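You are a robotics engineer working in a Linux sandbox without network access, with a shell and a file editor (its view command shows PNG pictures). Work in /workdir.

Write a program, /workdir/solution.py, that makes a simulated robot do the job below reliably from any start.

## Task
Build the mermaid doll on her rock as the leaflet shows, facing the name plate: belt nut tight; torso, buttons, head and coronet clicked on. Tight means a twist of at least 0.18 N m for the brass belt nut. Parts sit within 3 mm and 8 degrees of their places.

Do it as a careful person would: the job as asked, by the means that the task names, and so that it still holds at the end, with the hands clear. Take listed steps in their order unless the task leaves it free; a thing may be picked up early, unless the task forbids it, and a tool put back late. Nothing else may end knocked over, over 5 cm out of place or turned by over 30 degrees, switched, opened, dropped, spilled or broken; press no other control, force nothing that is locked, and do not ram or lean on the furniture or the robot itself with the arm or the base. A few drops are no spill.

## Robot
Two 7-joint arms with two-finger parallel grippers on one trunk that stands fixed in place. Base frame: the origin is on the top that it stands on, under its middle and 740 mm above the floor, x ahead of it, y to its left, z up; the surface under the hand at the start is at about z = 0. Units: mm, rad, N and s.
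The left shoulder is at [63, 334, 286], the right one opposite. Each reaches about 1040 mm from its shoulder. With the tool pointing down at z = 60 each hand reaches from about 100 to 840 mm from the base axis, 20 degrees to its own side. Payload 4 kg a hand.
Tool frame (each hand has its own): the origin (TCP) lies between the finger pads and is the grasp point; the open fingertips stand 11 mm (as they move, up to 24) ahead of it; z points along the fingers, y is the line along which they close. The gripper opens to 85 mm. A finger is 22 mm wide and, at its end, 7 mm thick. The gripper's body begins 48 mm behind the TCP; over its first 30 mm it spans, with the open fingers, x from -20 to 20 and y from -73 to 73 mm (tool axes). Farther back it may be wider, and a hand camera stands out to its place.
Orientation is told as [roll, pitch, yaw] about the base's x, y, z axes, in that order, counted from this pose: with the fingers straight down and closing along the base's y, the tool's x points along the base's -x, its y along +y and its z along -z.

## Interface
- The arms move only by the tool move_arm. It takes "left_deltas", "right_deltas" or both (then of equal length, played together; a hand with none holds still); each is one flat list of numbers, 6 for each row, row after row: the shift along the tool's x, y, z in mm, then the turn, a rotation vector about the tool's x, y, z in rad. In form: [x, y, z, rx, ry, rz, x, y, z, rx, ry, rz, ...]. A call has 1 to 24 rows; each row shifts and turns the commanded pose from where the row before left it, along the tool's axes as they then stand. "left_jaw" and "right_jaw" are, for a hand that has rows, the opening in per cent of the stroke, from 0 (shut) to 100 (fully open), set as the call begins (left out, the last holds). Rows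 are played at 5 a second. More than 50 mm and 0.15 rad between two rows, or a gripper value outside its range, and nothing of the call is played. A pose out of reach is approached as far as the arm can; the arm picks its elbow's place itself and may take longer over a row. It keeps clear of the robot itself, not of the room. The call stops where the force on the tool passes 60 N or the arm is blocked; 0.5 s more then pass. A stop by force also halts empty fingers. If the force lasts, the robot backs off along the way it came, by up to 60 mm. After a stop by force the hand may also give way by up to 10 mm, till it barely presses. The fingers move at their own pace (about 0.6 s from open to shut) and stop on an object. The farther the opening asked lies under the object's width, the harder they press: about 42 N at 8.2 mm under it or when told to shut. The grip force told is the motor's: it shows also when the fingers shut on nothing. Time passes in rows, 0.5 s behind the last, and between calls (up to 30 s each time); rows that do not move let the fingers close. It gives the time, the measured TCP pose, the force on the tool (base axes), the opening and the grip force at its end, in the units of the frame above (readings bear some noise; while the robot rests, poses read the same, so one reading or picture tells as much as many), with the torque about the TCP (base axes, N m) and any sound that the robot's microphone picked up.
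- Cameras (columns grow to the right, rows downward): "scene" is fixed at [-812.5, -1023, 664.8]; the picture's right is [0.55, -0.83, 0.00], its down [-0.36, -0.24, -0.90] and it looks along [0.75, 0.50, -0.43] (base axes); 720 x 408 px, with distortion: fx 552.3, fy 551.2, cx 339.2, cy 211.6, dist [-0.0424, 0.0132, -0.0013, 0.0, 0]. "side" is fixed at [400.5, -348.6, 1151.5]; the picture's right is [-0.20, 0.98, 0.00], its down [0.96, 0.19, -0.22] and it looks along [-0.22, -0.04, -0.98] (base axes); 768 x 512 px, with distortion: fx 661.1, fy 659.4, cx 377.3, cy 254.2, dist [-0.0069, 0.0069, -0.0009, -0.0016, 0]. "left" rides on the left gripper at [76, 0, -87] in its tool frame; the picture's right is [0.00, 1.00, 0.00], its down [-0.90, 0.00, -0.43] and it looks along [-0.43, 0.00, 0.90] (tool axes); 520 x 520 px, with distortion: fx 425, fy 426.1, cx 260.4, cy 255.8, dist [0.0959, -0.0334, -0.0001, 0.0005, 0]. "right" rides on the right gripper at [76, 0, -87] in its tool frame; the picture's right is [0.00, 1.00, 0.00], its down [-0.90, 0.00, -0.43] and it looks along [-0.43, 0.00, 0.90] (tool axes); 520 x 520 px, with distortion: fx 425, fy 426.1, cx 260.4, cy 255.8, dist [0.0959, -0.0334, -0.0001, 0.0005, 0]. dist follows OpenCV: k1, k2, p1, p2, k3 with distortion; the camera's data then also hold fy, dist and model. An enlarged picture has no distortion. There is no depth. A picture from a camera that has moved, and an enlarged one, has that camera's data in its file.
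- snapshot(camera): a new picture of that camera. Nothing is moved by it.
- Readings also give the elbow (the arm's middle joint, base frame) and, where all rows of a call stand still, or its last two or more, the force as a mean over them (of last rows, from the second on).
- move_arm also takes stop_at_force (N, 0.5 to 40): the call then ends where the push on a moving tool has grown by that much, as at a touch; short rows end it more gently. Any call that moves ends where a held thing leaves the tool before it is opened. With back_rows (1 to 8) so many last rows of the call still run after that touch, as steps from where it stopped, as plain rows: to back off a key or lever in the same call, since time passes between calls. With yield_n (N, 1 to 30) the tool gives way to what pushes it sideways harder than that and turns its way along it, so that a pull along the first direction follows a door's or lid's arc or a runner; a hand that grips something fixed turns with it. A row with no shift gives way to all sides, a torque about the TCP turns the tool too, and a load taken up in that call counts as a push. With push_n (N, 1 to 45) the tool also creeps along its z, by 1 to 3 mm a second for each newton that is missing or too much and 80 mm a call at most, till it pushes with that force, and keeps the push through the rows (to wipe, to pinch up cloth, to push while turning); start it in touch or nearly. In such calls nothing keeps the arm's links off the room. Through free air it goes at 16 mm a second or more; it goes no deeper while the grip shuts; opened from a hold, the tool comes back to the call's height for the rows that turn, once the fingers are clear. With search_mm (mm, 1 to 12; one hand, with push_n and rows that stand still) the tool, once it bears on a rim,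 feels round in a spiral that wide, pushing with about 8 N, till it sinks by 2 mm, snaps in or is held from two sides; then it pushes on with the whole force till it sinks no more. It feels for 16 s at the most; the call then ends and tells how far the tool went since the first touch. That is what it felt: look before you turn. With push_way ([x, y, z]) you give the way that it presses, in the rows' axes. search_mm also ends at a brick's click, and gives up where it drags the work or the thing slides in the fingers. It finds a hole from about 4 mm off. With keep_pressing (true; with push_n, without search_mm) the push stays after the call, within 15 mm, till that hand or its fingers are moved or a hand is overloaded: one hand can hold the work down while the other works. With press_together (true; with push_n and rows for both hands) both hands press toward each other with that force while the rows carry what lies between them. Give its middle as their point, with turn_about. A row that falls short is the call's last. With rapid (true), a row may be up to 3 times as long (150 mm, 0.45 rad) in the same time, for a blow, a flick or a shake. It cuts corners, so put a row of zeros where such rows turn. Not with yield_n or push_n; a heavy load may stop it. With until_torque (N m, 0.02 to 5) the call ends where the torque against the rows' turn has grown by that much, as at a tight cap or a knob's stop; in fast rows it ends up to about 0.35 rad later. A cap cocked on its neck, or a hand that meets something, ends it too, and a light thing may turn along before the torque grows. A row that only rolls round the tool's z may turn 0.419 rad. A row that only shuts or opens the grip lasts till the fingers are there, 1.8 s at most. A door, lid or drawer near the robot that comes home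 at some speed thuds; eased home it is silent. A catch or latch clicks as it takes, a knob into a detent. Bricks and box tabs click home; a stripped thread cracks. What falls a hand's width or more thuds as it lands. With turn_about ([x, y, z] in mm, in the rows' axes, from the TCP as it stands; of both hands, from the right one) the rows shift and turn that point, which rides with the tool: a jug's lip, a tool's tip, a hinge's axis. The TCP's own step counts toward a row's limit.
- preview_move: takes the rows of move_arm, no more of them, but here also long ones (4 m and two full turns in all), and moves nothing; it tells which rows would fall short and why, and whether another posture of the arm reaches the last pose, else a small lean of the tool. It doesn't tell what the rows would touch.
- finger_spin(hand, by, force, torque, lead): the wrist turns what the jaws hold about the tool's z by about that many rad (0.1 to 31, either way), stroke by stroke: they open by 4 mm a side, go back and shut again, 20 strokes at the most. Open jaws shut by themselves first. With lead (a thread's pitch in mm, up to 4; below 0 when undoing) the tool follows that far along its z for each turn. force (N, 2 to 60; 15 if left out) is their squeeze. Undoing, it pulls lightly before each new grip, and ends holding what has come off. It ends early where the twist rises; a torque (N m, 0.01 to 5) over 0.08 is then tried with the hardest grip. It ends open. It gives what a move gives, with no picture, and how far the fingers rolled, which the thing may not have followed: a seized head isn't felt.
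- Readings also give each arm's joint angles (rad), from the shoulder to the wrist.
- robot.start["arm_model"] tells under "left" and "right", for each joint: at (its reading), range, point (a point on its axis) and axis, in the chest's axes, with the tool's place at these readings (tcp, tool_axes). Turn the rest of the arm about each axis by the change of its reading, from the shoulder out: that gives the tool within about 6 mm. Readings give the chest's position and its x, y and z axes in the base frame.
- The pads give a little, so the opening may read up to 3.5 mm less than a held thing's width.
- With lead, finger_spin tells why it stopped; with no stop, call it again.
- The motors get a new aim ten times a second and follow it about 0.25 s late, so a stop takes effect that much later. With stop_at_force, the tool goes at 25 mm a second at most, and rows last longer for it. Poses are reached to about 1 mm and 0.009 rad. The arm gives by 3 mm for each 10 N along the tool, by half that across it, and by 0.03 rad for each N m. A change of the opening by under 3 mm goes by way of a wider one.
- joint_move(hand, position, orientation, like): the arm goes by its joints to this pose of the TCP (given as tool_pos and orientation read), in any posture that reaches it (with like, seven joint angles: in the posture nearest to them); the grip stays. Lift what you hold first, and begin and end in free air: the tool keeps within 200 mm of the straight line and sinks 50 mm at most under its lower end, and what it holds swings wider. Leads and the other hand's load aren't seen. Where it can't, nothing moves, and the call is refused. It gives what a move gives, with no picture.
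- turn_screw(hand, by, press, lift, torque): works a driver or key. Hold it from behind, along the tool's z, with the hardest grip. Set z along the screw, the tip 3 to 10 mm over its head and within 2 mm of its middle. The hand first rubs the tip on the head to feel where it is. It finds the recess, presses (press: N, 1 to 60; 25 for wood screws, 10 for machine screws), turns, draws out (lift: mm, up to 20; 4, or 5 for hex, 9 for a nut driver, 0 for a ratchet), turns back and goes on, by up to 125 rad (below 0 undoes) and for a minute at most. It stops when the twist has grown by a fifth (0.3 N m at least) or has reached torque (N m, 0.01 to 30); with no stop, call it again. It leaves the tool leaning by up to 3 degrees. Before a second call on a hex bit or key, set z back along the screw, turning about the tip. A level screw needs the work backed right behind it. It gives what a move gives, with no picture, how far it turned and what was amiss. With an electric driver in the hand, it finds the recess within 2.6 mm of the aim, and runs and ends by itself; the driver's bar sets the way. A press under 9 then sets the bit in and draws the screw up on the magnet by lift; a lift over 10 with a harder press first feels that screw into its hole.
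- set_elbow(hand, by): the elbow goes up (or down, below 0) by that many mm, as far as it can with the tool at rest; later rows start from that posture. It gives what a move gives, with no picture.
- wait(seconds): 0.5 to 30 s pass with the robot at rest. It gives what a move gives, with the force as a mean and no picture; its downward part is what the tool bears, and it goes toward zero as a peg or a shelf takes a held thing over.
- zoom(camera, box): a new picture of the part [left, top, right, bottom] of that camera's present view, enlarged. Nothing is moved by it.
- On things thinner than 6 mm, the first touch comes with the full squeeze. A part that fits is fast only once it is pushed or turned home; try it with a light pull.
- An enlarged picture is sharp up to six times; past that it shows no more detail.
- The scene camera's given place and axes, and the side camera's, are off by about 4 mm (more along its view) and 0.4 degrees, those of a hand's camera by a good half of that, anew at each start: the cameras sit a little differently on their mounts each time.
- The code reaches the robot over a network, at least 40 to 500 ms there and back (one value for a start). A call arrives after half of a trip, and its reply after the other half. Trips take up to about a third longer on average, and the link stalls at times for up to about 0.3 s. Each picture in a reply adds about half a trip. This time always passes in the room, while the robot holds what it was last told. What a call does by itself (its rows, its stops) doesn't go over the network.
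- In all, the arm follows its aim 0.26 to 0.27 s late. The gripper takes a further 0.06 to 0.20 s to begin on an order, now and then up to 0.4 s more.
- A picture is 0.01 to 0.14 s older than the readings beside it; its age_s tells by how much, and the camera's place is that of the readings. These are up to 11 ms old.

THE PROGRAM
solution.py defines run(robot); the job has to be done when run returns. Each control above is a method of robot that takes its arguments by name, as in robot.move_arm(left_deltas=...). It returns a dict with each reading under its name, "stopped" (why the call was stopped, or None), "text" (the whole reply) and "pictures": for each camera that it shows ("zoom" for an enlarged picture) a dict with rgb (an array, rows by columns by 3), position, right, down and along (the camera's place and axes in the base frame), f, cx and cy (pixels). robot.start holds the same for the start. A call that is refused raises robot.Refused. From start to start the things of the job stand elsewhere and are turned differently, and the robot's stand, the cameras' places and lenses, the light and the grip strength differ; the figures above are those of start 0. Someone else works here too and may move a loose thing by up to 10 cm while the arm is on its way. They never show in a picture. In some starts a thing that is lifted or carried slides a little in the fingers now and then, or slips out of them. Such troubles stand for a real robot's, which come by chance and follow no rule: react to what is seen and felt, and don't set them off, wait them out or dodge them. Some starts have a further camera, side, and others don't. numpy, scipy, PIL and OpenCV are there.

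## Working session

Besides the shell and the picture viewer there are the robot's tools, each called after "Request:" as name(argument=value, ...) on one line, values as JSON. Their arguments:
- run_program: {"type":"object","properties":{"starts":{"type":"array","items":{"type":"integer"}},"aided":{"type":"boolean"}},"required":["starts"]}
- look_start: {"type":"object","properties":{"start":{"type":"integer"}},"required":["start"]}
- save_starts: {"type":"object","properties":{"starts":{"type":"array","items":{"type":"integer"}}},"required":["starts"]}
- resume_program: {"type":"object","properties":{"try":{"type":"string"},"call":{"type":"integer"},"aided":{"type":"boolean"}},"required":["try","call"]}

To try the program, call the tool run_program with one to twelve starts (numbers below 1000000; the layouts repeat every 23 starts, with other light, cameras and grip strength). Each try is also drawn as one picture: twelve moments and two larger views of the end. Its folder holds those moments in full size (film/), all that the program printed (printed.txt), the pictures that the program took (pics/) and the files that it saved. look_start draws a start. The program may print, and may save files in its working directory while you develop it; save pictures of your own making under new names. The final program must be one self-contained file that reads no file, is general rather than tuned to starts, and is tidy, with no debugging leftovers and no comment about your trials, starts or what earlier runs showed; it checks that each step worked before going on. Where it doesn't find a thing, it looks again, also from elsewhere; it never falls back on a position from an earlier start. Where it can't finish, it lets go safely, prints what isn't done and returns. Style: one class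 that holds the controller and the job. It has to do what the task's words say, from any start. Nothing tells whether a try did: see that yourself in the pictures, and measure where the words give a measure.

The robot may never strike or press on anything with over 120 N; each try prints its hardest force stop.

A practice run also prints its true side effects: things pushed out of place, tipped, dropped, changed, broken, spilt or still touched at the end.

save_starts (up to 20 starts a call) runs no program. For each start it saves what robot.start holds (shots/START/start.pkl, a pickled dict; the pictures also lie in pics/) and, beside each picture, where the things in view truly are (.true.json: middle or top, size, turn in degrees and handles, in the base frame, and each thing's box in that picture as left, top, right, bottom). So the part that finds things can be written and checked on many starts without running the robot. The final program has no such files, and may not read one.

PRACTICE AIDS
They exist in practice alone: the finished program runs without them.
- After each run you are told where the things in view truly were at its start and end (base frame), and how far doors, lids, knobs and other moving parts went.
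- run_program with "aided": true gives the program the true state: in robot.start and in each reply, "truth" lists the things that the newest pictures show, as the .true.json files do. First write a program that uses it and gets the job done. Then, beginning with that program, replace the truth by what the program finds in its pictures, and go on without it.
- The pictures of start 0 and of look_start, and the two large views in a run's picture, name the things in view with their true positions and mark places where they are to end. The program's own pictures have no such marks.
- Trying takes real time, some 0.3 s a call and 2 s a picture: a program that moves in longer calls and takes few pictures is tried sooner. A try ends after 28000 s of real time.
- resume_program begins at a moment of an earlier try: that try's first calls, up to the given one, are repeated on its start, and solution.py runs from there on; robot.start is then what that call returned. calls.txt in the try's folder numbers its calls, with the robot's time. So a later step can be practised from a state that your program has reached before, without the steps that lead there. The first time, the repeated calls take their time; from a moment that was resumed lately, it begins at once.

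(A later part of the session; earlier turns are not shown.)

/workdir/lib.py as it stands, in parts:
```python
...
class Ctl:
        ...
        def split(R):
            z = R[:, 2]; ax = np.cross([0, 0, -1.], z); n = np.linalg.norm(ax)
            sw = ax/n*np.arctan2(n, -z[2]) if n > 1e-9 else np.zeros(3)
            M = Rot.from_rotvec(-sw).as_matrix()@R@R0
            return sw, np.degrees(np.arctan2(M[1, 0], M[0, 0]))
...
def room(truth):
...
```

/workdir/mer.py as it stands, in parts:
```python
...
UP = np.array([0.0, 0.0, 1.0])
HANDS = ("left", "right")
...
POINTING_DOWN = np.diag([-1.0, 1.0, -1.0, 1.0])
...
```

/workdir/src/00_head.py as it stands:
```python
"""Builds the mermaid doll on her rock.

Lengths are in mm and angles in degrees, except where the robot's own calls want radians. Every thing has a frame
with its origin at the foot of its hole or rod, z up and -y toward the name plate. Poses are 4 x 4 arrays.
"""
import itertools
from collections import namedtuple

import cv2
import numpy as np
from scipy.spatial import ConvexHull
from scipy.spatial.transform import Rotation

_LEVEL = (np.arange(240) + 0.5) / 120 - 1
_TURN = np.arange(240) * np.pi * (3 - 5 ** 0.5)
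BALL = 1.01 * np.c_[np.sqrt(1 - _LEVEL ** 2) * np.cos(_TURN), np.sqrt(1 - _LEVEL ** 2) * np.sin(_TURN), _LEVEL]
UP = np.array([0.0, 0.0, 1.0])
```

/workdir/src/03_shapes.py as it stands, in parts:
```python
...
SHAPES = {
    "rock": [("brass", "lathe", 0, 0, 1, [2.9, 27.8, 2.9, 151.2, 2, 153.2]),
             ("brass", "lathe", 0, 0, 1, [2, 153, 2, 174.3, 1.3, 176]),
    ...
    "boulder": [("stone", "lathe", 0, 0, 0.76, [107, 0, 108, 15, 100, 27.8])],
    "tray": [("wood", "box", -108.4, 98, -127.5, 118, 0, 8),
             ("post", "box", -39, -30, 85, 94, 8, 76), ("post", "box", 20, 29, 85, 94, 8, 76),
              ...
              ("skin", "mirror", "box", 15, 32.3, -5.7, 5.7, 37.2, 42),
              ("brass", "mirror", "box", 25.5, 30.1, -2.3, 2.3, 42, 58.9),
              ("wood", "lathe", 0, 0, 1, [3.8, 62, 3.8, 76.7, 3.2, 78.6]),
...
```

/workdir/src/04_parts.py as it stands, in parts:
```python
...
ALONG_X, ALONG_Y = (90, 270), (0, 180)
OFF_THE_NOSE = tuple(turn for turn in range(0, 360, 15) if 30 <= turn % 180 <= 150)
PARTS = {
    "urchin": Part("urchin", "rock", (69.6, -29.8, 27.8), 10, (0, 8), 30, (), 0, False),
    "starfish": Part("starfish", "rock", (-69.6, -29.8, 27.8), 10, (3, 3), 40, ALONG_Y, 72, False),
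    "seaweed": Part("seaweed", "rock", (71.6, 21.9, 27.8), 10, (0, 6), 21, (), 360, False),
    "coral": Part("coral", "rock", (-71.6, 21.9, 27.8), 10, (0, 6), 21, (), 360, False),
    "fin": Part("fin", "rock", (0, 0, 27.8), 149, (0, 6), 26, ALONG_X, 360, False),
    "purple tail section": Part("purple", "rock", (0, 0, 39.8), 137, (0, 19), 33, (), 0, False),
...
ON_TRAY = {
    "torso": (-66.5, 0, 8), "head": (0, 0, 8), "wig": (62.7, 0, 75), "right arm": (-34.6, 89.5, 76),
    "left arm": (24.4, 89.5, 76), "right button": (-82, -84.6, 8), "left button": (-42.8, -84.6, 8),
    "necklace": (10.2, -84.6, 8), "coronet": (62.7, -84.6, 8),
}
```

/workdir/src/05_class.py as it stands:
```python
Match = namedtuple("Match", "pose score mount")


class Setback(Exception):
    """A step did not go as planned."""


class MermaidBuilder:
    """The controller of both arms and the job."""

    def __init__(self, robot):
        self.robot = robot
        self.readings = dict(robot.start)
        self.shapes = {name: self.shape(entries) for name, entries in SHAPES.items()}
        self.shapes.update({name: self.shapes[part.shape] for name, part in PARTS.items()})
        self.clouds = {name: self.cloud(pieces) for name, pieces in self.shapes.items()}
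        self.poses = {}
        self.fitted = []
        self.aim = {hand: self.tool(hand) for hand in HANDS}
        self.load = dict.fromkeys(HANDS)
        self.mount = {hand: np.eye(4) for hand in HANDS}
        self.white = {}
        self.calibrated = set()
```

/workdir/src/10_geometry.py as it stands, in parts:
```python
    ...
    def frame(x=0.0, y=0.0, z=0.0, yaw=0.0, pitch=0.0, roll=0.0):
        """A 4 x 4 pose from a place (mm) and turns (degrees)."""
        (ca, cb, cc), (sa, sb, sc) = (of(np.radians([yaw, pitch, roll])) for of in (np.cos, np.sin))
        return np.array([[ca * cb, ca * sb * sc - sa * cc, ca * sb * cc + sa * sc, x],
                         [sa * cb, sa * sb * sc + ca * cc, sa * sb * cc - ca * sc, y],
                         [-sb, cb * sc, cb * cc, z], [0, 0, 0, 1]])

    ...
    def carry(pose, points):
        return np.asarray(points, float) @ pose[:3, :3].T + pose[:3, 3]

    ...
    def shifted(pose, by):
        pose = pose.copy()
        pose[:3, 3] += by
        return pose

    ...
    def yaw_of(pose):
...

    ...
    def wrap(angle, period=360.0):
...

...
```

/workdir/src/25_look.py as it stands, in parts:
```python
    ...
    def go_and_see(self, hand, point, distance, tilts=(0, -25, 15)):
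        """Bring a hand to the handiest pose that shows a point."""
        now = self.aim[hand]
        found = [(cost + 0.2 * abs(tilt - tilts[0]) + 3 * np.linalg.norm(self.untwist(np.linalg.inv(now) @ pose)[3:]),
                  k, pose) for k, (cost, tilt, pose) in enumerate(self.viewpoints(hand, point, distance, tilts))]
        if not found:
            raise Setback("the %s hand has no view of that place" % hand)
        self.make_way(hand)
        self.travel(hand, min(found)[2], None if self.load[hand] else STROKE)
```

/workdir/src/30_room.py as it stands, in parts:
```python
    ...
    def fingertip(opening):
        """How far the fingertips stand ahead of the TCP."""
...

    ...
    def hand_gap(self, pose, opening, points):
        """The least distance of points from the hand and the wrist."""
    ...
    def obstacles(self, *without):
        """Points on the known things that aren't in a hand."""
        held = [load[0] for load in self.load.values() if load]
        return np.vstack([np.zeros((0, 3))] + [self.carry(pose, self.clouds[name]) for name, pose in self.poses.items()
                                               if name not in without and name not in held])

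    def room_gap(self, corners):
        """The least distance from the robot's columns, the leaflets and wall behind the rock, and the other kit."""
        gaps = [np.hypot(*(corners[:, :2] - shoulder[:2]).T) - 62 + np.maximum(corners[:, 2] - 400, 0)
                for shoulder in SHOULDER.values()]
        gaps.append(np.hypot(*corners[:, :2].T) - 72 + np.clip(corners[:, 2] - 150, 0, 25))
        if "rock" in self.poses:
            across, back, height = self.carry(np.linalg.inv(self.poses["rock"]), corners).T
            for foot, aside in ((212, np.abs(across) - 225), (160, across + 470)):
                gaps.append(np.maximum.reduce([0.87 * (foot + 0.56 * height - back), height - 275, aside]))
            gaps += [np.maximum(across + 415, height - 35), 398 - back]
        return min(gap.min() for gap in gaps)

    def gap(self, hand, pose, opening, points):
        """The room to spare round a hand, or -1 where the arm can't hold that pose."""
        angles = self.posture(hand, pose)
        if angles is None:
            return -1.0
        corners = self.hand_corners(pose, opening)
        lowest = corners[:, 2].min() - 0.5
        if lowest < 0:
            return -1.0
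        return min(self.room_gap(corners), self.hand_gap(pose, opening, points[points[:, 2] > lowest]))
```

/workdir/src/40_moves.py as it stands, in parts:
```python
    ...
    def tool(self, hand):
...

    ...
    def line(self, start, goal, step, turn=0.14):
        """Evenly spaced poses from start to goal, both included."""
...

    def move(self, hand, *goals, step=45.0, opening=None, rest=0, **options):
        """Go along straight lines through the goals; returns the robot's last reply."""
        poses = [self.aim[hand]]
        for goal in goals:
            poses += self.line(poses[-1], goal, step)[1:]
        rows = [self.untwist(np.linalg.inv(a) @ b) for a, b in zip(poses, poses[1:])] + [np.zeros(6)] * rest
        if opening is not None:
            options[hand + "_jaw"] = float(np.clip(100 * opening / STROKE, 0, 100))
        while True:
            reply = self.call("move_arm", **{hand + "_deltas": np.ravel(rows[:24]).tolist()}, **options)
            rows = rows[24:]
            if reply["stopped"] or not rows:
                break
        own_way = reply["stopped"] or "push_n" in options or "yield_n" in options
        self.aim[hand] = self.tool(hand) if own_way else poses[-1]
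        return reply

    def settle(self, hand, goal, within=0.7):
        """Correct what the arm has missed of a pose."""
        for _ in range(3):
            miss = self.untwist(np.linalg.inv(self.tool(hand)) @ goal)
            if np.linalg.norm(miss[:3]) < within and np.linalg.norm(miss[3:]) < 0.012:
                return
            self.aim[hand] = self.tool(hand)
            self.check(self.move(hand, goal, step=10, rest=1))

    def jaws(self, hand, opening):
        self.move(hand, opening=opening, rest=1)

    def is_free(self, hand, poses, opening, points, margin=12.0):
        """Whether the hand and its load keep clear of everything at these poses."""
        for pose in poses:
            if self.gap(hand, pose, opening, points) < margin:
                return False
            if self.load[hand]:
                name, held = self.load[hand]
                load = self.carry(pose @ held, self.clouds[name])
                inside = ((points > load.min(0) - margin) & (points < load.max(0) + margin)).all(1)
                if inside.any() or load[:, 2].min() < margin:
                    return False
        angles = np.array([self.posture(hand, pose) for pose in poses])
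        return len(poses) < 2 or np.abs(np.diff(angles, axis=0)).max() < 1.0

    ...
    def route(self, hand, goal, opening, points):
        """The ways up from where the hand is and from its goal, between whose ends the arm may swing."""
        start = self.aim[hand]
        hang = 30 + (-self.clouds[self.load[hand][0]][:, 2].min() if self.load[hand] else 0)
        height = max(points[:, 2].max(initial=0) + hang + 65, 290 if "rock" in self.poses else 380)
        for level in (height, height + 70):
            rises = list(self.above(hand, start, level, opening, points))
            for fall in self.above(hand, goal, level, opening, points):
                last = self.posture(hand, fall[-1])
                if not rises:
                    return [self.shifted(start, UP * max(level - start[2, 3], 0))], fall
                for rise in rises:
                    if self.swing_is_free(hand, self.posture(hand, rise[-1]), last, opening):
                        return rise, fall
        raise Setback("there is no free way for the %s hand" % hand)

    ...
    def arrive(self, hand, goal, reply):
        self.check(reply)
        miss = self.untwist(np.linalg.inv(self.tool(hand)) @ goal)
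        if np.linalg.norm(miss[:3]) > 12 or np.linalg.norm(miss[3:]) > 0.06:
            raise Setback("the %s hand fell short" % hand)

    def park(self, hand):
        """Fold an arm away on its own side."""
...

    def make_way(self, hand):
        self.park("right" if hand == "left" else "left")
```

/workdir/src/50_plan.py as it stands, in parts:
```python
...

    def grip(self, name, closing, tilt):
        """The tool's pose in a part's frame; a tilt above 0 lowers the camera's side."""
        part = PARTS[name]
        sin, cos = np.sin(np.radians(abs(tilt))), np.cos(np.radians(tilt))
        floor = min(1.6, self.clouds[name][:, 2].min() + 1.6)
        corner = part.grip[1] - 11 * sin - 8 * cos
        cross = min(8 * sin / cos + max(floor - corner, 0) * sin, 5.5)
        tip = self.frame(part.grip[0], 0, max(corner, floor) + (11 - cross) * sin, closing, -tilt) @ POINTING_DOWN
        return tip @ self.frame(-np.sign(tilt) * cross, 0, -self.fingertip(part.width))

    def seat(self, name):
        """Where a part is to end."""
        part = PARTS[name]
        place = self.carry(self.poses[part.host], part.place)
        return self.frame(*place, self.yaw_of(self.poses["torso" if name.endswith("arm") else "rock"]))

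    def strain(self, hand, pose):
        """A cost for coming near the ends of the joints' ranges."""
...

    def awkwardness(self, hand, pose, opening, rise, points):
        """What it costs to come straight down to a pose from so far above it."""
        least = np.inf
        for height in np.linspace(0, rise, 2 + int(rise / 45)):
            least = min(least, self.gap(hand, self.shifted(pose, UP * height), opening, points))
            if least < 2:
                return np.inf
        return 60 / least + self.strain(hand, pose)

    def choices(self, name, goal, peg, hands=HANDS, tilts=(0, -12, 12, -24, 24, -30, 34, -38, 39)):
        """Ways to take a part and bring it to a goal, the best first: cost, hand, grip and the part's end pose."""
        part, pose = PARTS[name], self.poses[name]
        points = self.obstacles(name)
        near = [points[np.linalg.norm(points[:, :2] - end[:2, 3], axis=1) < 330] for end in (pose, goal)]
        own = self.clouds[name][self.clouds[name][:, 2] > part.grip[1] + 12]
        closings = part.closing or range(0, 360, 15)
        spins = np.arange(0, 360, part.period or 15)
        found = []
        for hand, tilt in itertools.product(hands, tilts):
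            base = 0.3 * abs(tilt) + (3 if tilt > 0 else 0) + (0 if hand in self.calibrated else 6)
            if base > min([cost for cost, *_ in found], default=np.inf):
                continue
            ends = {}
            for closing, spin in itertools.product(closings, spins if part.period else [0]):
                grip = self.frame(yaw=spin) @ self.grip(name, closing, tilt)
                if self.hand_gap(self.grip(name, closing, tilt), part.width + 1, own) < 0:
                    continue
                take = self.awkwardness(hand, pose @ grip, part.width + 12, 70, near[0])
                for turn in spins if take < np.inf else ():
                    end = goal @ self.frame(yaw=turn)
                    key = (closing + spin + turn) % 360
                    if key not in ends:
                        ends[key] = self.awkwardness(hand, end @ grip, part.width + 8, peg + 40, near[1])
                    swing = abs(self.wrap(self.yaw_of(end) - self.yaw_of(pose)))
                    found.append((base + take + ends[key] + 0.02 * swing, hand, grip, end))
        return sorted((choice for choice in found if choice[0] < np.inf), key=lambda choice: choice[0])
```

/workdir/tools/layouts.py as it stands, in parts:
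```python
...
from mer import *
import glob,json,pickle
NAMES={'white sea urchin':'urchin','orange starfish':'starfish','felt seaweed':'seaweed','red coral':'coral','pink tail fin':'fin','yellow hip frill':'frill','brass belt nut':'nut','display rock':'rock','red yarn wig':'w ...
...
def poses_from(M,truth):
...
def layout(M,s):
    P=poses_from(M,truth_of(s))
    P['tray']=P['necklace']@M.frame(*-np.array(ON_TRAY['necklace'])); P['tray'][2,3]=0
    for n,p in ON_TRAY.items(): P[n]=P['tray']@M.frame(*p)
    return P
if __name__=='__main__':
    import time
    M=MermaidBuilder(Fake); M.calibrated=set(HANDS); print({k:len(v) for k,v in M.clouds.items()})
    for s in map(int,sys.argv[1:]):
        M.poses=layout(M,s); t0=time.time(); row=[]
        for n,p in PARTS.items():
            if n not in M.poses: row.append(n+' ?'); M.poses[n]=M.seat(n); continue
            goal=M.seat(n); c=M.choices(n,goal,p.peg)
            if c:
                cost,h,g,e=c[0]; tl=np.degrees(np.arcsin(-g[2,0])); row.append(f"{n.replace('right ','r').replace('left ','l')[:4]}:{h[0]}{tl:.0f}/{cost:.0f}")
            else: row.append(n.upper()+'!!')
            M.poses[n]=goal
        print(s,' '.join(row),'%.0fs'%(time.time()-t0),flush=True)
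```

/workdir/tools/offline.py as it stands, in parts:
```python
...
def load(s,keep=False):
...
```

```bash
cd /workdir; python3 - <<'E'
import re
s=open('src/03_shapes.py').read()
a=s.index('    "rock": ['); b=s.index('    "tray": [')
s=s[:a]+'''    "rock": [("brass", "lathe", 0, 0, 1, [2.9, 28, 2.9, 151.7, 2, 153.7]),
             ("brass", "lathe", 0, 0, 1, [2, 153.5, 2, 174.8, 1.3, 176.5]),
             ("brass", "mirror", "lathe", 70, -30, 1, [1.9, 28, 1.9, 36.8, 1.3, 38]),
             ("brass", "mirror", "lathe", 72, 22, 1, [1.9, 28, 1.9, 36.8, 1.3, 38]),
             ("plate", "box", -25, 25, -87, -82, 7, 19), ("base", "lathe", 0, 0, 0.765, [111, 0, 112, 15, 101, 28])],
    "boulder": [("stone", "lathe", 0, 0, 0.76, [108, 0, 109, 15, 101, 28])],
'''+s[b:]
open('src/03_shapes.py','w').write(s)
s=open('src/04_parts.py').read()
for x,y in (('69.6','70'),('-29.8','-30'),('71.6','72'),('21.9','22'),(' 27.8)',' 28)'),('39.8','40'),('63.8','64'),('87.8','88'),('111.8','112'),('135.8','136'),('145.8','146'),('157.8','158'),('(-27.8','(-28'),('(27.8','(28')): s=s.replace(x,y)
s=s.replace('26, ALONG_X, 360','26, ACROSS_THE_HUB, 360').replace('OFF_THE_NOSE = ','ACROSS_THE_HUB = tuple(turn for turn in range(0, 360, 15) if 45 <= turn % 180 <= 135)\nOFF_THE_NOSE = ')
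open('src/04_parts.py','w').write(s)
s=open('src/03_shapes.py').read().replace('"box", 25.5, 30.1,','"box", 25.7, 30.3,'); open('src/03_shapes.py','w').write(s)
s=open('src/30_room.py').read()
s=s.replace('''        if "rock" in self.poses:
            across, back, height = self.carry(np.linalg.inv(self.poses["rock"]), corners).T''','''        if self.room is not None:
            across, back, height = self.carry(np.linalg.inv(self.room), corners).T''')
s=s.replace('''        held = [load[0] for load in self.load.values() if load]
        return np.vstack([np.zeros((0, 3))] + [self.carry(pose, self.clouds[name]) for name, pose in self.poses.items()
                                               if name not in without and name not in held])''','''        return np.vstack([np.zeros((0, 3))] + [self.carry(pose, self.clouds[name]) for name, pose in self.poses.items()
                                               if name not in without])''')
open('src/30_room.py','w').write(s)
s=open('src/40_moves.py').read()
s=s.replace('290 if "rock" in self.poses else 380','380 if self.room is None else 290')
open('src/40_moves.py','w').write(s)
s=open('src/05_class.py').read()
s=s[:s.index("        self.poses = {}")]+'''        self.poses = {}  # the things that are not in a hand
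        self.load = dict.fromkeys(HANDS)  # a hand's part and its pose in the tool's frame
        self.fitted = []
        self.room = None  # where the rock first stood, in front of the leaflet
        self.aim = {hand: self.tool(hand) for hand in HANDS}
        self.hand = "left"  # the hand at work; the other one keeps out of its way
        self.mount = {hand: np.eye(4) for hand in HANDS}
        self.white = {}
        self.barred = []  # tool poses that an arm failed to reach
'''
open('src/05_class.py','w').write(s)
s=open('src/40_moves.py').read()
s=s.replace('''    def make_way(self, hand):
        self.park("right" if hand == "left" else "left")
''','''    def use(self, hand):
        self.park("right" if hand == "left" else "left")
        self.hand = hand
''')
s=s.replace('''            raise Setback("the %s hand fell short" % hand)''','''            self.aim[hand] = self.tool(hand)
            self.barred.append((hand, goal))
            raise Setback("the %s hand fell short" % hand)''')
a=s.index("    def settle("); b=s.index("    def jaws(")
s=s[:a]+s[b:]
open('src/40_moves.py','w').write(s)
s=open('src/25_look.py').read().replace('self.make_way(hand)','self.use(hand)'); open('src/25_look.py','w').write(s)
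s=open('src/10_geometry.py').read()
s+='''
    def merged(self, origin, poses):
        """One shape, in the frame of origin, from things at these poses."""
        pieces = []
        for name, pose in poses.items():
            local = np.linalg.inv(origin) @ pose
            pieces += [dict(piece, points=self.carry(local, piece["points"]), middle=self.carry(local, piece["middle"]),
                            planes=piece["planes"] @ np.linalg.inv(local)) for piece in self.shapes[name]]
        return pieces
'''
open('src/10_geometry.py','w').write(s)
s=open('src/50_plan.py').read()
s=s[:s.index("    def awkwardness(")]+'''    def awkwardness(self, hand, pose, opening, rise, points):
        """What it costs to come straight down to a pose from so far above it."""
        for other, barred in self.barred:
            if (other == hand and np.linalg.norm(barred[:2, 3] - pose[:2, 3]) < 25
                    and np.linalg.norm(barred[:3, :3] - pose[:3, :3]) < 0.7):
                return np.inf
        least = np.inf
        for height in np.linspace(0, rise, 2 + int(rise / 45)):
            least = min(least, self.gap(hand, self.shifted(pose, UP * height), opening, points))
            if least < 2:
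                return np.inf
        return 60 / least + self.strain(hand, pose)

    def fall(self, name, grip):
        """How far above its seat a part must be let go for its rod to stay clear of the hand."""
        part = PARTS[name]
        for height in range(30, part.peg + 4, 3):
            if self.hand_gap(grip, part.width + 8, UP[None] * height) < 7:
                return max(part.peg + 3 - height, 0)
        return 0

    def around(self, name, pose):
        """Points on the other things near a part at this pose, without the peg that goes through it."""
        points = self.obstacles(name)
        out = np.linalg.norm(points[:, :2] - pose[:2, 3], axis=1)
        return points[(out > 4) & (out < 330)]

    def spins(self, name):
        """The turns about its own axis that leave a part looking the same."""
        return np.arange(0, 360, PARTS[name].period or 15)

    def ending(self, hand, name, grip, goal, peg, points):
        """What it costs to bring a part, gripped so, down to a goal."""
        fall = self.fall(name, grip) if peg else 0
        pose = self.shifted(goal @ grip, UP * fall)
        return (self.awkwardness(hand, pose, PARTS[name].width + 8, peg - fall + 40, points)
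                + fall * (0.1 if PARTS[name].period else 0.02))

    def choices(self, name, goal, peg, tilts=(0, -12, 12, -24, 24, -30, 34, -38, 39)):
        """Ways to take a part and bring it to a goal, the best first: cost, hand and grip."""
        part, pose = PARTS[name], self.poses[name]
        near = [self.around(name, end) for end in (pose, goal)]
        spins, found = self.spins(name), []
        for tilt, hand in itertools.product(tilts, HANDS):
            base = 0.35 * abs(tilt) + (3 if tilt > 0 else 0) + (0 if hand == self.hand else 3)
            if base + 4 > min([cost for cost, *_ in found], default=np.inf):
                continue
            ends = {}
            for closing in part.closing or range(0, 360, 15):
                if self.hand_gap(self.grip(name, closing, tilt), part.width + 3, self.clouds[name]) < 0:
                    continue
                for spin in spins if part.period else [0]:
                    grip = self.frame(yaw=spin) @ self.grip(name, closing, tilt)
                    take = self.awkwardness(hand, pose @ grip, part.width + 12, 70, near[0])
                    for turn in spins if take < np.inf else ():
                        end, key = goal @ self.frame(yaw=turn), (closing + spin + turn) % 360
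                        if key not in ends:
                            ends[key] = self.ending(hand, name, grip, end, peg, near[1])
                        swing = abs(self.wrap(self.yaw_of(end) - self.yaw_of(pose)))
                        found.append((base + take + ends[key] + 0.02 * swing, hand, grip))
        return sorted((choice for choice in found if choice[0] < np.inf), key=lambda choice: choice[0])
'''
open('src/50_plan.py','w').write(s)
E
python3 build.py
python3 - <<'E'
s=open('/workdir/tools/layouts.py').read()
a=s.index("    for n,p in ON_TRAY.items(): P[n]"); 
s=s[:a]+'''    for n,p in ON_TRAY.items(): P[n]=P['tray']@M.frame(*p)
    return P
def full_layout(M,s):
    P=layout(M,s)
    for f in glob.glob('/workdir/runs/015_start*/shots.pkl'):
        if int(f.split('start')[1].split('/')[0])%23==s%23: P.update({k:v for k,v in poses_from(M,pickle.load(open(f,'rb'))[1]).items() if k not in P})
    return P
if __name__=='__main__':
    import time
    M=MermaidBuilder(Fake)
    for s in map(int,sys.argv[1:]):
        M.poses=full_layout(M,s); M.room=M.poses['rock']; t0=time.time(); row=[]
        for n,p in PARTS.items():
            if n not in M.poses: row.append(n+' ?'); M.poses[n]=M.seat(n); continue
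            goal=M.seat(n); c=M.choices(n,goal,p.peg)
            if c:
                cost,h,g=c[0]; M.hand=h; tl=np.degrees(np.arcsin(-g[2,0])); f=M.fall(n,g); row.append(f"{n.replace('right ','r').replace('left ','l')[:3]}:{h[0].upper()}{tl:.0f}/{cost:.0f}".replace('-0/','/').replace('L0/','L/').replace('R0/','R/')+(f"f{f}" if n=='fin' or s==1 else ''))
            else: row.append(n.upper()+'!!')
            M.poses[n]=goal
        print(s,' '.join(row),'%.0fs'%(time.time()-t0),flush=True)
'''
open('/workdir/tools/layouts.py','w').write(s)
E
export OMP_NUM_THREADS=1; (python3 tools/layouts.py 0 1 2 3 4 5 6 7 8 9 10 > /tmp/a.txt 2>&1 &) ; python3 tools/layouts.py 11 12 13 14 15 16 17 18 19 20 21 22 > /tmp/b.txt 2>&1; sleep 10; cat /tmp/a.txt /tmp/b.txt
```

```text
0 urc:R12/18 sta:L-12/16 sea:R12/22 cor:L24/24 fin:R24/29f74 pur:R24/17 blu:R12/15 tea:R12/14 gre:R12/15 fri:R/9 nut:R/8 tor:R/6 rar:R/18 lar:R/16 rbu:R/14 lbu:R/9 nec:R/10 hea:R/7 wig:R/7 cor:R/4 19s
1 urc:L/8f0 sta:R/9f0 sea:R-24/17f0 cor:R-12/12f0 fin:R/13f83 pur:R-24/13f2 blu:L/8f41 tea:L/4f17 gre:L/5f0 fri:L/4f0 nut:L/4f0 tor:L/4f0 rar:L/16f0 lar:L/16f0 rbu:L/8f0 lbu:L/8f0 nec:L/10f0 hea:L/7f0 wig:L/7f0 cor:L/4f0 9s
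2 urc:R12/18 sta:L-12/17 sea:R12/23 cor:L-24/22 FIN!! pur:L-30/16 blu:L-30/17 tea:L-30/16 gre:L-30/14 fri:R/12 nut:R/8 tor:R/6 rar:R/18 lar:R/16 rbu:R/12 lbu:R/8 nec:R/10 hea:R/7 wig:R/7 cor:R/4 19s
3 urc:L/9 sta:R/13 sea:R-24/18 cor:R-12/12 fin:R/13f83 pur:R-24/13 blu:R/6 tea:L/7 gre:L/5 fri:L/4 nut:L/4 tor:L/5 rar:L/16 lar:L/16 rbu:L/10 lbu:L/12 nec:L12/18 hea:L/7 wig:L/8 cor:L/6 10s
4 urc:L/6 sta:R-12/24 sea:R-12/12 cor:R-38/22 fin:R/13f83 pur:R-24/13 blu:L/8 tea:L/4 gre:L/5 fri:L/4 nut:L/4 tor:L/4 rar:L/16 lar:L/16 rbu:L/8 lbu:L/8 nec:L/9 hea:L/7 wig:L/8 cor:L/4 11s
5 urc:L/5 sta:R/11 sea:R-24/17 cor:R-12/12 fin:R/12f83 pur:R-24/14 blu:L/8 tea:L/4 gre:L/5 fri:L/4 nut:L/4 tor:L/4 rar:L/16 lar:L/16 rbu:L/8 lbu:L/8 nec:L/10 hea:L/7 wig:L/7 cor:L/4 11s
6 urc:L/5 sta:R12/29 sea:R-24/20 cor:R-12/12 fin:R/16f83 pur:L/12 blu:L/5 tea:L/4 gre:L/5 fri:L/4 nut:L/4 tor:L/4 rar:L/16 lar:L/16 rbu:L/8 lbu:L/8 nec:L/10 hea:L/7 wig:L/7 cor:L/4 10s
7 urc:L/6 sta:R-12/13 sea:R-30/18 cor:R12/16 fin:R/15f83 pur:R-12/13 blu:L/8 tea:L/4 gre:L/5 fri:L/4 nut:L/4 tor:L/5 rar:L/16 lar:L/16 rbu:L/10 lbu:L/12 nec:L/16 hea:L/7 wig:L/8 cor:L/5 10s
8 urc:R12/18 sta:L-12/18 SEAWEED!! cor:L24/23 fin:R24/33f74 pur:R12/15 blu:R12/15 tea:R12/14 gre:R12/15 fri:R/9 nut:R/9 tor:R/6 rar:R/18 lar:R/16 rbu:R/13 lbu:R/8 nec:R/9 hea:R/7 wig:R/8 cor:R/4 19s
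9 urc:L/8 sta:L34/26 sea:L/13 cor:L12/12 fin:R/16f83 pur:R-24/14 blu:L/8 tea:L/4 gre:L/5 fri:L/4 nut:L/4 tor:L/4 rar:L/16 lar:L/16 rbu:L/8 lbu:L/8 nec:L/10 hea:L/7 wig:L/7 cor:L/4 10s
10 urc:L/5 sta:L34/24 sea:L12/22 cor:L12/14 fin:R/15f83 pur:L/12 blu:L/5 tea:L/4 gre:L/5 fri:L/4 nut:L/4 tor:L/4 rar:L/16 lar:L/16 rbu:L/8 lbu:L/8 nec:L/10 hea:L/7 wig:L/7 cor:L/4 10s
11 urc:L/5 sta:R-12/14 sea:R-12/13 cor:R12/13 FIN!! pur:L/12 blu:L/5 tea:L/4 gre:L/5 fri:L/4 nut:L/4 tor:L/4 rar:L/16 lar:L/16 rbu:L/10 lbu:L/10 nec:L/9 hea:L/7 wig:L/8 cor:L/4 9s
12 urc:L/5 sta:R-12/15 sea:R-24/21 cor:R-12/12 fin:R/24f83 pur:L/12 blu:L/5 tea:L/4 gre:L/5 fri:L/4 nut:L/4 tor:L/4 rar:L/16 lar:L/16 rbu:L/8 lbu:L/8 nec:L/10 hea:L/7 wig:L/7 cor:L/4 11s
13 urc:L/5 sta:R-12/13 sea:L/16 cor:R12/19 fin:R/13f83 pur:R-24/13 blu:L/8 tea:L/4 gre:L/5 fri:L/4 nut:L/4 tor:L/4 rar:L/16 lar:L/16 rbu:L/8 lbu:L/8 nec:L/10 hea:L/7 wig:L/7 cor:L/4 10s
14 urc:L/6 sta:R-12/14 sea:L/16 cor:R-38/21 fin:R/12f83 pur:R-12/12 blu:L/8 tea:L/4 gre:L/5 fri:L/4 nut:L/4 tor:L/4 rar:L/16 lar:L/16 rbu:L/8 lbu:L/8 nec:L/10 hea:L/7 wig:L/7 cor:L/4 8s
15 urc:L/6 sta:R/9 sea:R-24/17 cor:R-38/19 fin:R/14f83 pur:R-12/10 blu:L/8 tea:L/4 gre:L/5 fri:L/4 nut:L/4 tor:L/4 rar:L/16 lar:L/16 rbu:L/8 lbu:L/8 nec:L/10 hea:L/7 wig:L/7 cor:L/4 9s
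16 urc:L/5 sta:R-24/24 sea:R-24/17 cor:R-12/11 fin:R/13f83 pur:L/12 blu:L/5 tea:L/4 gre:L/4 fri:L/4 nut:L/4 tor:L/5 rar:L/16 lar:L/16 rbu:L/8 lbu:L/8 nec:L/9 hea:L/7 wig:L/8 cor:L/4 7s
17 urc:L/5 sta:R12/17 sea:R-12/16 cor:R-12/12 FIN!! pur:R-24/12 blu:L/8 tea:L/4 gre:L/5 fri:L/4 nut:L/4 tor:L/4 rar:L/16 lar:L/16 rbu:L/12 lbu:L/9 nec:L/10 hea:L/7 wig:L/7 cor:L/4 9s
18 urc:L/5 sta:L39/28 sea:L/12 cor:L12/12 fin:R/16f83 pur:R-24/12 blu:L/8 tea:L/4 gre:L/4 fri:L/4 nut:L/4 tor:L/4 rar:L/16 lar:L/16 rbu:L/8 lbu:L/8 nec:L/10 hea:L/7 wig:L/7 cor:L/4 9s
19 urc:L/5 sta:R-12/14 sea:R-12/21 cor:R12/25 fin:R/14f83 pur:L/11 blu:L/5 tea:L/6 gre:L/4 fri:L/4 nut:L/4 tor:L/4 rar:L/16 lar:L/16 rbu:L/8 lbu:L/8 nec:L/10 hea:L/7 wig:L/7 cor:L/4 9s
20 urc:R12/18 sta:L-12/18 sea:R39/27 cor:L-12/16 fin:R24/50f74 pur:R24/16 blu:R12/15 tea:R12/15 gre:R12/15 fri:R/9 nut:R/8 tor:R/6 rar:R/18 lar:R/16 rbu:R/11 lbu:R/8 nec:R/10 hea:R/7 wig:R/7 cor:R/4 18s
21 urc:L/12 sta:R/15 sea:L12/22 cor:L12/14 fin:R-12/26f80 pur:L/12 blu:L/5 tea:L/4 gre:L/5 fri:L/4 nut:L/4 tor:L/4 rar:L/16 lar:L/16 rbu:L/8 lbu:L/8 nec:L/9 hea:L/7 wig:L/8 cor:L/4 12s
22 urc:R12/19 sta:L12/21 sea:R24/23 cor:L-24/21 fin:R24/32f74 pur:R12/16 blu:R12/15 tea:R12/15 gre:R12/15 fri:R/9 nut:R/8 tor:R/6 rar:R/18 lar:R/16 rbu:R/12 lbu:R/8 nec:R/10 hea:R/7 wig:R/7 cor:R/4 18s
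```

```bash
cd /workdir; cat > src/04_parts.py <<'E'

# A grip: the point between the pads in the part's frame, the part's width there, and the turns of the line along
# which the fingers may close (0 is the part's y).
Grip = namedtuple("Grip", "place width closings")
ANY_WAY = tuple(range(0, 360, 15))
ALONG_X, ALONG_Y = (90, 270), (0, 180)
NEAR_X = tuple(turn for turn in ANY_WAY if 45 <= turn % 180 <= 135)
# A part, in the leaflet's order. host and place: where it ends; peg: how far it slides on; period: the turn that
# leaves it looking the same (0: round); tilt: how far the hand may lean while fitting it; fixing: what holds it.
Part = namedtuple("Part", "shape host place peg period tilt fixing grips")
PARTS = {
    "urchin": Part("urchin", "rock", (70, -30, 28), 10, 0, 24, None, [Grip((0, 0, 8), 30, ANY_WAY)]),
    "starfish": Part("starfish", "rock", (-70, -30, 28), 10, 72, 12, None, [Grip((5, 0, 3), 40, ALONG_Y)]),
    "seaweed": Part("seaweed", "rock", (72, 22, 28), 10, 360, 24, None, [Grip((0, 0, 6), 21, ANY_WAY)]),
    "coral": Part("coral", "rock", (-72, 22, 28), 10, 360, 24, None, [Grip((0, 0, 6), 21, ANY_WAY)]),
    "fin": Part("fin", "rock", (0, 0, 28), 149, 360, 24, None,
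                [Grip((0, 0, 6), 26, NEAR_X), Grip((0, -20.6, 5), 67, ALONG_Y)]),
    "purple tail section": Part("purple", "rock", (0, 0, 40), 137, 0, 39, None, [Grip((0, 0, 19), 33, ANY_WAY)]),
    "blue tail section": Part("blue", "rock", (0, 0, 64), 113, 0, 39, None, [Grip((0, 0, 19), 42, ANY_WAY)]),
    "teal tail section": Part("teal", "rock", (0, 0, 88), 89, 0, 39, None, [Grip((0, 0, 19), 50, ANY_WAY)]),
    "green tail section": Part("green", "rock", (0, 0, 112), 65, 0, 39, None, [Grip((0, 0, 19), 54, ANY_WAY)]),
    "frill": Part("frill", "rock", (0, 0, 136), 41, 0, 12, None, [Grip((0, 0, 5), 56, ANY_WAY)]),
    "nut": Part("nut", "rock", (0, 0, 146), 31, 0, 0, "thread", [Grip((0, 0, 6), 28, ANY_WAY)]),
    "torso": Part("torso", "rock", (0, 0, 158), 19, 360, 12, "click", [Grip((0, 0, 42), 29, ALONG_Y)]),
    "right arm": Part("right arm", "torso", (-28, 0, 42), 17, 360, 24, None, [Grip((-3, 0, 5), 16, ALONG_Y)]),
    "left arm": Part("left arm", "torso", (28, 0, 42), 17, 360, 24, None, [Grip((3, 0, 5), 16, ALONG_Y)]),
    "right button": Part("button", "torso", (-28, 0, 52), 7, 0, 12, "click", [Grip((0, 0, 5), 16, ANY_WAY)]),
    "left button": Part("button", "torso", (28, 0, 52), 7, 0, 12, "click", [Grip((0, 0, 5), 16, ANY_WAY)]),
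    "necklace": Part("necklace", "torso", (0, 0, 55), 24, 0, 12, None, [Grip((0, 0, 3), 27, ANY_WAY)]),
    "head": Part("head", "torso", (0, 0, 63), 16, 360, 12, "click", [Grip((0, 0, 25), 41, NEAR_X)]),
    "wig": Part("wig", "head", (0, 0, 45), 16, 360, 24, None, [Grip((0, 0, -19), 56, ALONG_X)]),
    "coronet": Part("coronet", "head", (0, 0, 47), 14, 0, 12, "click", [Grip((0, 0, 7), 19, ANY_WAY)]),
}
# Where the parts that come on the tray lie in its frame.
ON_TRAY = {
    "torso": (-66.5, 0, 8), "head": (0, 0, 8), "wig": (62.7, 0, 75), "right arm": (-34.6, 89.5, 76),
    "left arm": (24.4, 89.5, 76), "right button": (-82, -84.6, 8), "left button": (-42.8, -84.6, 8),
    "necklace": (10.2, -84.6, 8), "coronet": (62.7, -84.6, 8),
}
TILTS = (0, -12, 12, -24, 24, -30, 34, -38, 39)
SEEN = 0.33  # the least score of a fit that counts as seeing a thing
NUT_TORQUE = 0.25

E
python3 - <<'E'
s=open('/workdir/src/05_class.py').read()
s=s.replace('Match = namedtuple("Match", "pose score mount")\n','''Match = namedtuple("Match", "pose score mount")
Choice = namedtuple("Choice", "cost hand grip width")
Load = namedtuple("Load", "name pose width")
''')
open('/workdir/src/05_class.py','w').write(s)
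s=open('/workdir/src/40_moves.py').read()
s=s.replace('''                name, held = self.load[hand]
                load = self.carry(pose @ held, self.clouds[name])
''','''                load = self.carry(pose @ self.load[hand].pose, self.clouds[self.load[hand].name])
''').replace("self.clouds[self.load[hand][0]]","self.clouds[self.load[hand].name]")
open('/workdir/src/40_moves.py','w').write(s)
s=open('/workdir/src/50_plan.py').read()
a=s.index("    def grip("); b=s.index("    def seat(")
s=s[:a]+'''    def grips(self, name, tilt, floor=1.6):
        """Poses of the tool in a part's frame, each with the part's width; a tilt above 0 lowers the camera's side."""
        sin, cos = np.sin(np.radians(abs(tilt))), np.cos(np.radians(tilt))
        floor += min(self.clouds[name][:, 2].min(), 0)
        for (x, y, z), width, closings in PARTS[name].grips:
            corner = z - 11 * sin - 8 * cos
            cross = min(8 * sin / cos + max(floor - corner, 0) * sin, 5.5)
            cross = max(cross, min(11 - (z - floor) * sin - 2, 9) if tilt and z < 4 else 0)
            for closing in closings:
                tip = self.frame(x, y, max(corner, floor) + (11 - cross) * sin, closing, -tilt) @ POINTING_DOWN
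                grip = tip @ self.frame(-np.sign(tilt) * cross, 0, -self.fingertip(width))
                if self.hand_gap(grip, width + 3, self.clouds[name]) > 0:
                    yield grip, width

'''+s[b:]
s=s[:s.index("    def fall(")]+'''    def fall(self, name, grip, width):
        """How far above its seat a part must be let go for its rod to stay clear of the hand."""
        peg = PARTS[name].peg
        for height in range(30, peg + 4, 3):
            if self.hand_gap(grip, width + 8, UP[None] * height) < 7:
                return max(peg + 3 - height, 0)
        return 0

    def around(self, name, pose):
        """Points on the other things near a part at this pose, without the peg that goes through it."""
        points = self.obstacles(name)
        out = np.linalg.norm(points[:, :2] - pose[:2, 3], axis=1)
        return points[(out > 4) & (out < 330)]

    def spins(self, name):
        """The turns about its own axis that leave a part looking the same."""
        return [self.frame(yaw=turn) for turn in range(0, 360, PARTS[name].period or 15)]

    def ending(self, hand, name, grip, width, goal, points):
        """What it costs to bring a part, gripped so, down on its peg."""
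        fall = self.fall(name, grip, width)
        return (self.awkwardness(hand, self.shifted(goal @ grip, UP * fall), width + 8, PARTS[name].peg - fall + 40,
                                 points) + fall * (0.1 if PARTS[name].period else 0.02))

    def takes(self, name, pose, hand, tilt, floor=1.6):
        """The ways for a hand at this tilt to take a part that lies at this pose."""
        points = self.around(name, pose)
        for grip, width in self.grips(name, tilt, floor):
            for spin in self.spins(name) if PARTS[name].period else [np.eye(4)]:
                cost = self.awkwardness(hand, pose @ spin @ grip, width + 12, 70, points)
                if cost < np.inf:
                    cost += 0.35 * abs(tilt) + 3 * (tilt > 0) + 3 * (hand != self.hand)
                    yield Choice(cost + 8 * (width != PARTS[name].grips[0].width), hand, spin @ grip, width)

    def choose(self, name, pose):
        """The best way to take a part from this pose and fit it with the same grip, or None."""
        goal, best = self.seat(name), None
        points = self.around(name, goal)
        for tilt, hand in itertools.product(TILTS, HANDS):
            if abs(tilt) > PARTS[name].tilt or best and 0.35 * abs(tilt) + 4 > best.cost:
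                continue
            endings = {}
            for choice, spin in itertools.product(self.takes(name, pose, hand, tilt), self.spins(name)):
                key = (choice.width, *(spin @ choice.grip)[:3, 1].round(2) + 0.0)
                if key not in endings:
                    endings[key] = self.ending(hand, name, spin @ choice.grip, choice.width, goal, points)
                swing = abs(self.wrap(self.yaw_of(goal @ spin) - self.yaw_of(pose)))
                cost = choice.cost + endings[key] + 0.02 * swing
                if cost < (best.cost if best else np.inf):
                    best = choice._replace(cost=cost)
        return best

    def clearance(self, name, pose, points):
        """The least level distance of a part at this pose from other things and from the room."""
        own = self.carry(pose, self.clouds[name])
        low = points[points[:, 2] < own[:, 2].max() + 10]
        return min(self.room_gap(own), cKDTree(own[:, :2]).query(low[:, :2], distance_upper_bound=60)[0].min(initial=60))

    def choose_slide(self, name):
        """A grip with which a part can be slid over the table to a handier place, and that place."""
        pose, points = self.poses[name], self.around(name, self.poses[name])
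        takes = sorted((choice for tilt, hand in itertools.product(TILTS, HANDS)
                        for choice in self.takes(name, pose, hand, tilt, 0.9)), key=lambda choice: choice.cost)
        least = min(self.clearance(name, pose, points) - 0.5, 6)
        for length in (50, 90, 130, 170):
            found = []
            for heading in np.radians(np.arange(0, 360, 20)):
                way = self.line(pose, self.shifted(pose, length * np.r_[np.cos(heading), np.sin(heading), 0]), 10)
                if all(self.clearance(name, step, points) > least for step in way[1:]):
                    found.append((self.clearance(name, way[-1], points), heading, way))
            for _, _, way in sorted(found, reverse=True)[:6]:
                choice = next((choice for choice in takes if all(
                    self.gap(choice.hand, step @ choice.grip, choice.width + 12, points) > 2 for step in way)), None)
                after = choice and self.choose(name, way[-1])
                if after and after.cost < 36:
                    return choice, way[-1]
        return None, None
'''
open('/workdir/src/50_plan.py','w').write(s)
s=open('/workdir/src/00_head.py').read().replace("import ConvexHull","import ConvexHull, cKDTree"); open('/workdir/src/00_head.py','w').write(s)
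s=open('/workdir/src/30_room.py').read().replace("lowest = corners[:, 2].min() - 0.5","lowest = corners[:, 2].min() - 0.3"); open('/workdir/src/30_room.py','w').write(s)
s=open('/workdir/tools/layouts.py').read()
a=s.index("        for n,p in PARTS.items():"); 
s=s[:a]+'''        def txt(c): return f"{c.hand[0].upper()}{np.degrees(np.arcsin(-(c.grip[2,0]))):.0f}{'v' if c.width==67 else ''}/{c.cost:.0f}".replace('-0','').replace('L0','L').replace('R0','R')
        for n,p in list(PARTS.items())[:int(os.environ.get('N',20))]:
            if n not in M.poses: row.append(n+' ?'); M.poses[n]=M.seat(n); continue
            c=M.choose(n,M.poses[n]); pre=''
            if not c or c.cost>36:
                c2,P=M.choose_slide(n)
                if c2: pre='SLIDE %s %.0f>'%(txt(c2),np.linalg.norm(P[:2,3]-M.poses[n][:2,3])); M.hand=c2.hand; c=M.choose(n,P)
            if c: M.hand=c.hand; row.append(f"{n.replace('right ','r').replace('left ','l')[:3]}:{pre}{txt(c)}")
            else: row.append(n.upper()+'!!')
            M.poses[n]=M.seat(n)
        print(s,' '.join(row),'%.0fs'%(time.time()-t0),flush=True)
'''
s=s.replace('import glob,json,pickle','import glob,json,pickle,os')
open('/workdir/tools/layouts.py','w').write(s)
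E
python3 build.py; export OMP_NUM_THREADS=1 N=6; python3 tools/layouts.py 0 1 2 3 4 5 6 7 8 9 10 > /tmp/a.txt 2>&1 & python3 tools/layouts.py 11 12 13 14 15 16 17 18 19 20 21 22 > /tmp/b.txt 2>&1; wait; cat /tmp/a.txt /tmp/b.txt
```

```text
0 urc:R12/18 sta:L-12/17 sea:R12/22 cor:L24/24 fin:R24/29 pur:R24/17 7s
1 urc:L/8 sta:R/10 sea:R-24/17 cor:R-12/12 fin:R/13 pur:R-24/13 5s
2 urc:R12/15 sta:L-12/18 sea:R12/23 cor:L-24/22 fin:SLIDE Lv/15 50>R24/29 pur:R24/16 12s
3 urc:L/9 sta:R/13 sea:R-24/18 cor:R-12/12 fin:R/13 pur:R-24/13 6s
4 urc:L/9 sta:R-12/25 sea:R-12/12 cor:SLIDE R24/16 50>R/12 fin:R/13 pur:R-24/13 7s
5 urc:L/8 sta:R/12 sea:R-24/17 cor:R-12/12 fin:R/12 pur:R-24/14 5s
6 urc:L/8 sta:SLIDE L34/27 50>R-12/18 sea:R-24/20 cor:R-12/12 fin:R/16 pur:L/12 6s
7 urc:L/6 sta:R-12/13 sea:R-24/19 cor:R12/16 fin:R/15 pur:R-12/13 7s
8 urc:R12/15 sta:L-12/19 sea:SLIDE L12/10 50>R24/28 cor:L24/26 fin:R24/33 pur:R12/15 10s
9 urc:L/8 sta:SLIDE L34/23 50>R12/18 sea:L/16 cor:L12/12 fin:R/16 pur:R-24/14 6s
10 urc:L/8 sta:SLIDE R-30/19 50>R-12/11 sea:L12/25 cor:L12/14 fin:R/15 pur:L/12 5s
11 urc:L/5 sta:R-12/14 sea:R-12/13 cor:R12/13 fin:Rv/25 pur:L/12 4s
12 urc:L/5 sta:R-12/16 sea:R-24/21 cor:R-12/12 fin:R/24 pur:L/12 4s
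13 urc:L/5 sta:R-12/13 sea:L/16 cor:R12/19 fin:R/13 pur:R-24/13 6s
14 urc:L/9 sta:R-12/15 sea:L/16 cor:SLIDE R12/13 50>R/9 fin:R/12 pur:R-12/12 7s
15 urc:L/9 sta:R/9 sea:R-24/17 cor:L24/25 fin:R/17 pur:R-12/10 5s
16 urc:L/8 sta:SLIDE R-30/19 50>R-12/13 sea:R-24/17 cor:R-12/11 fin:R/13 pur:L/12 7s
17 urc:L/5 sta:R12/17 sea:R-12/16 cor:R-12/12 fin:SLIDE L39v/51 50>R/16 pur:R-24/12 10s
18 urc:L/8 sta:SLIDE L39/25 50>R-12/18 sea:L/15 cor:L12/12 fin:R/16 pur:R-24/12 7s
19 urc:L/8 sta:R-12/14 sea:R-12/21 cor:R12/25 fin:R/14 pur:L/11 5s
20 urc:R12/18 sta:L-12/19 sea:R12/31 cor:L-12/16 fin:SLIDE R34/35 50>R24/26 pur:R24/16 12s
21 urc:L/12 sta:R/15 sea:L12/22 cor:L12/14 fin:Rv/25 pur:L/12 5s
22 urc:R12/19 sta:L12/23 sea:R24/23 cor:L-24/21 fin:R24/32 pur:R12/16 7s
```

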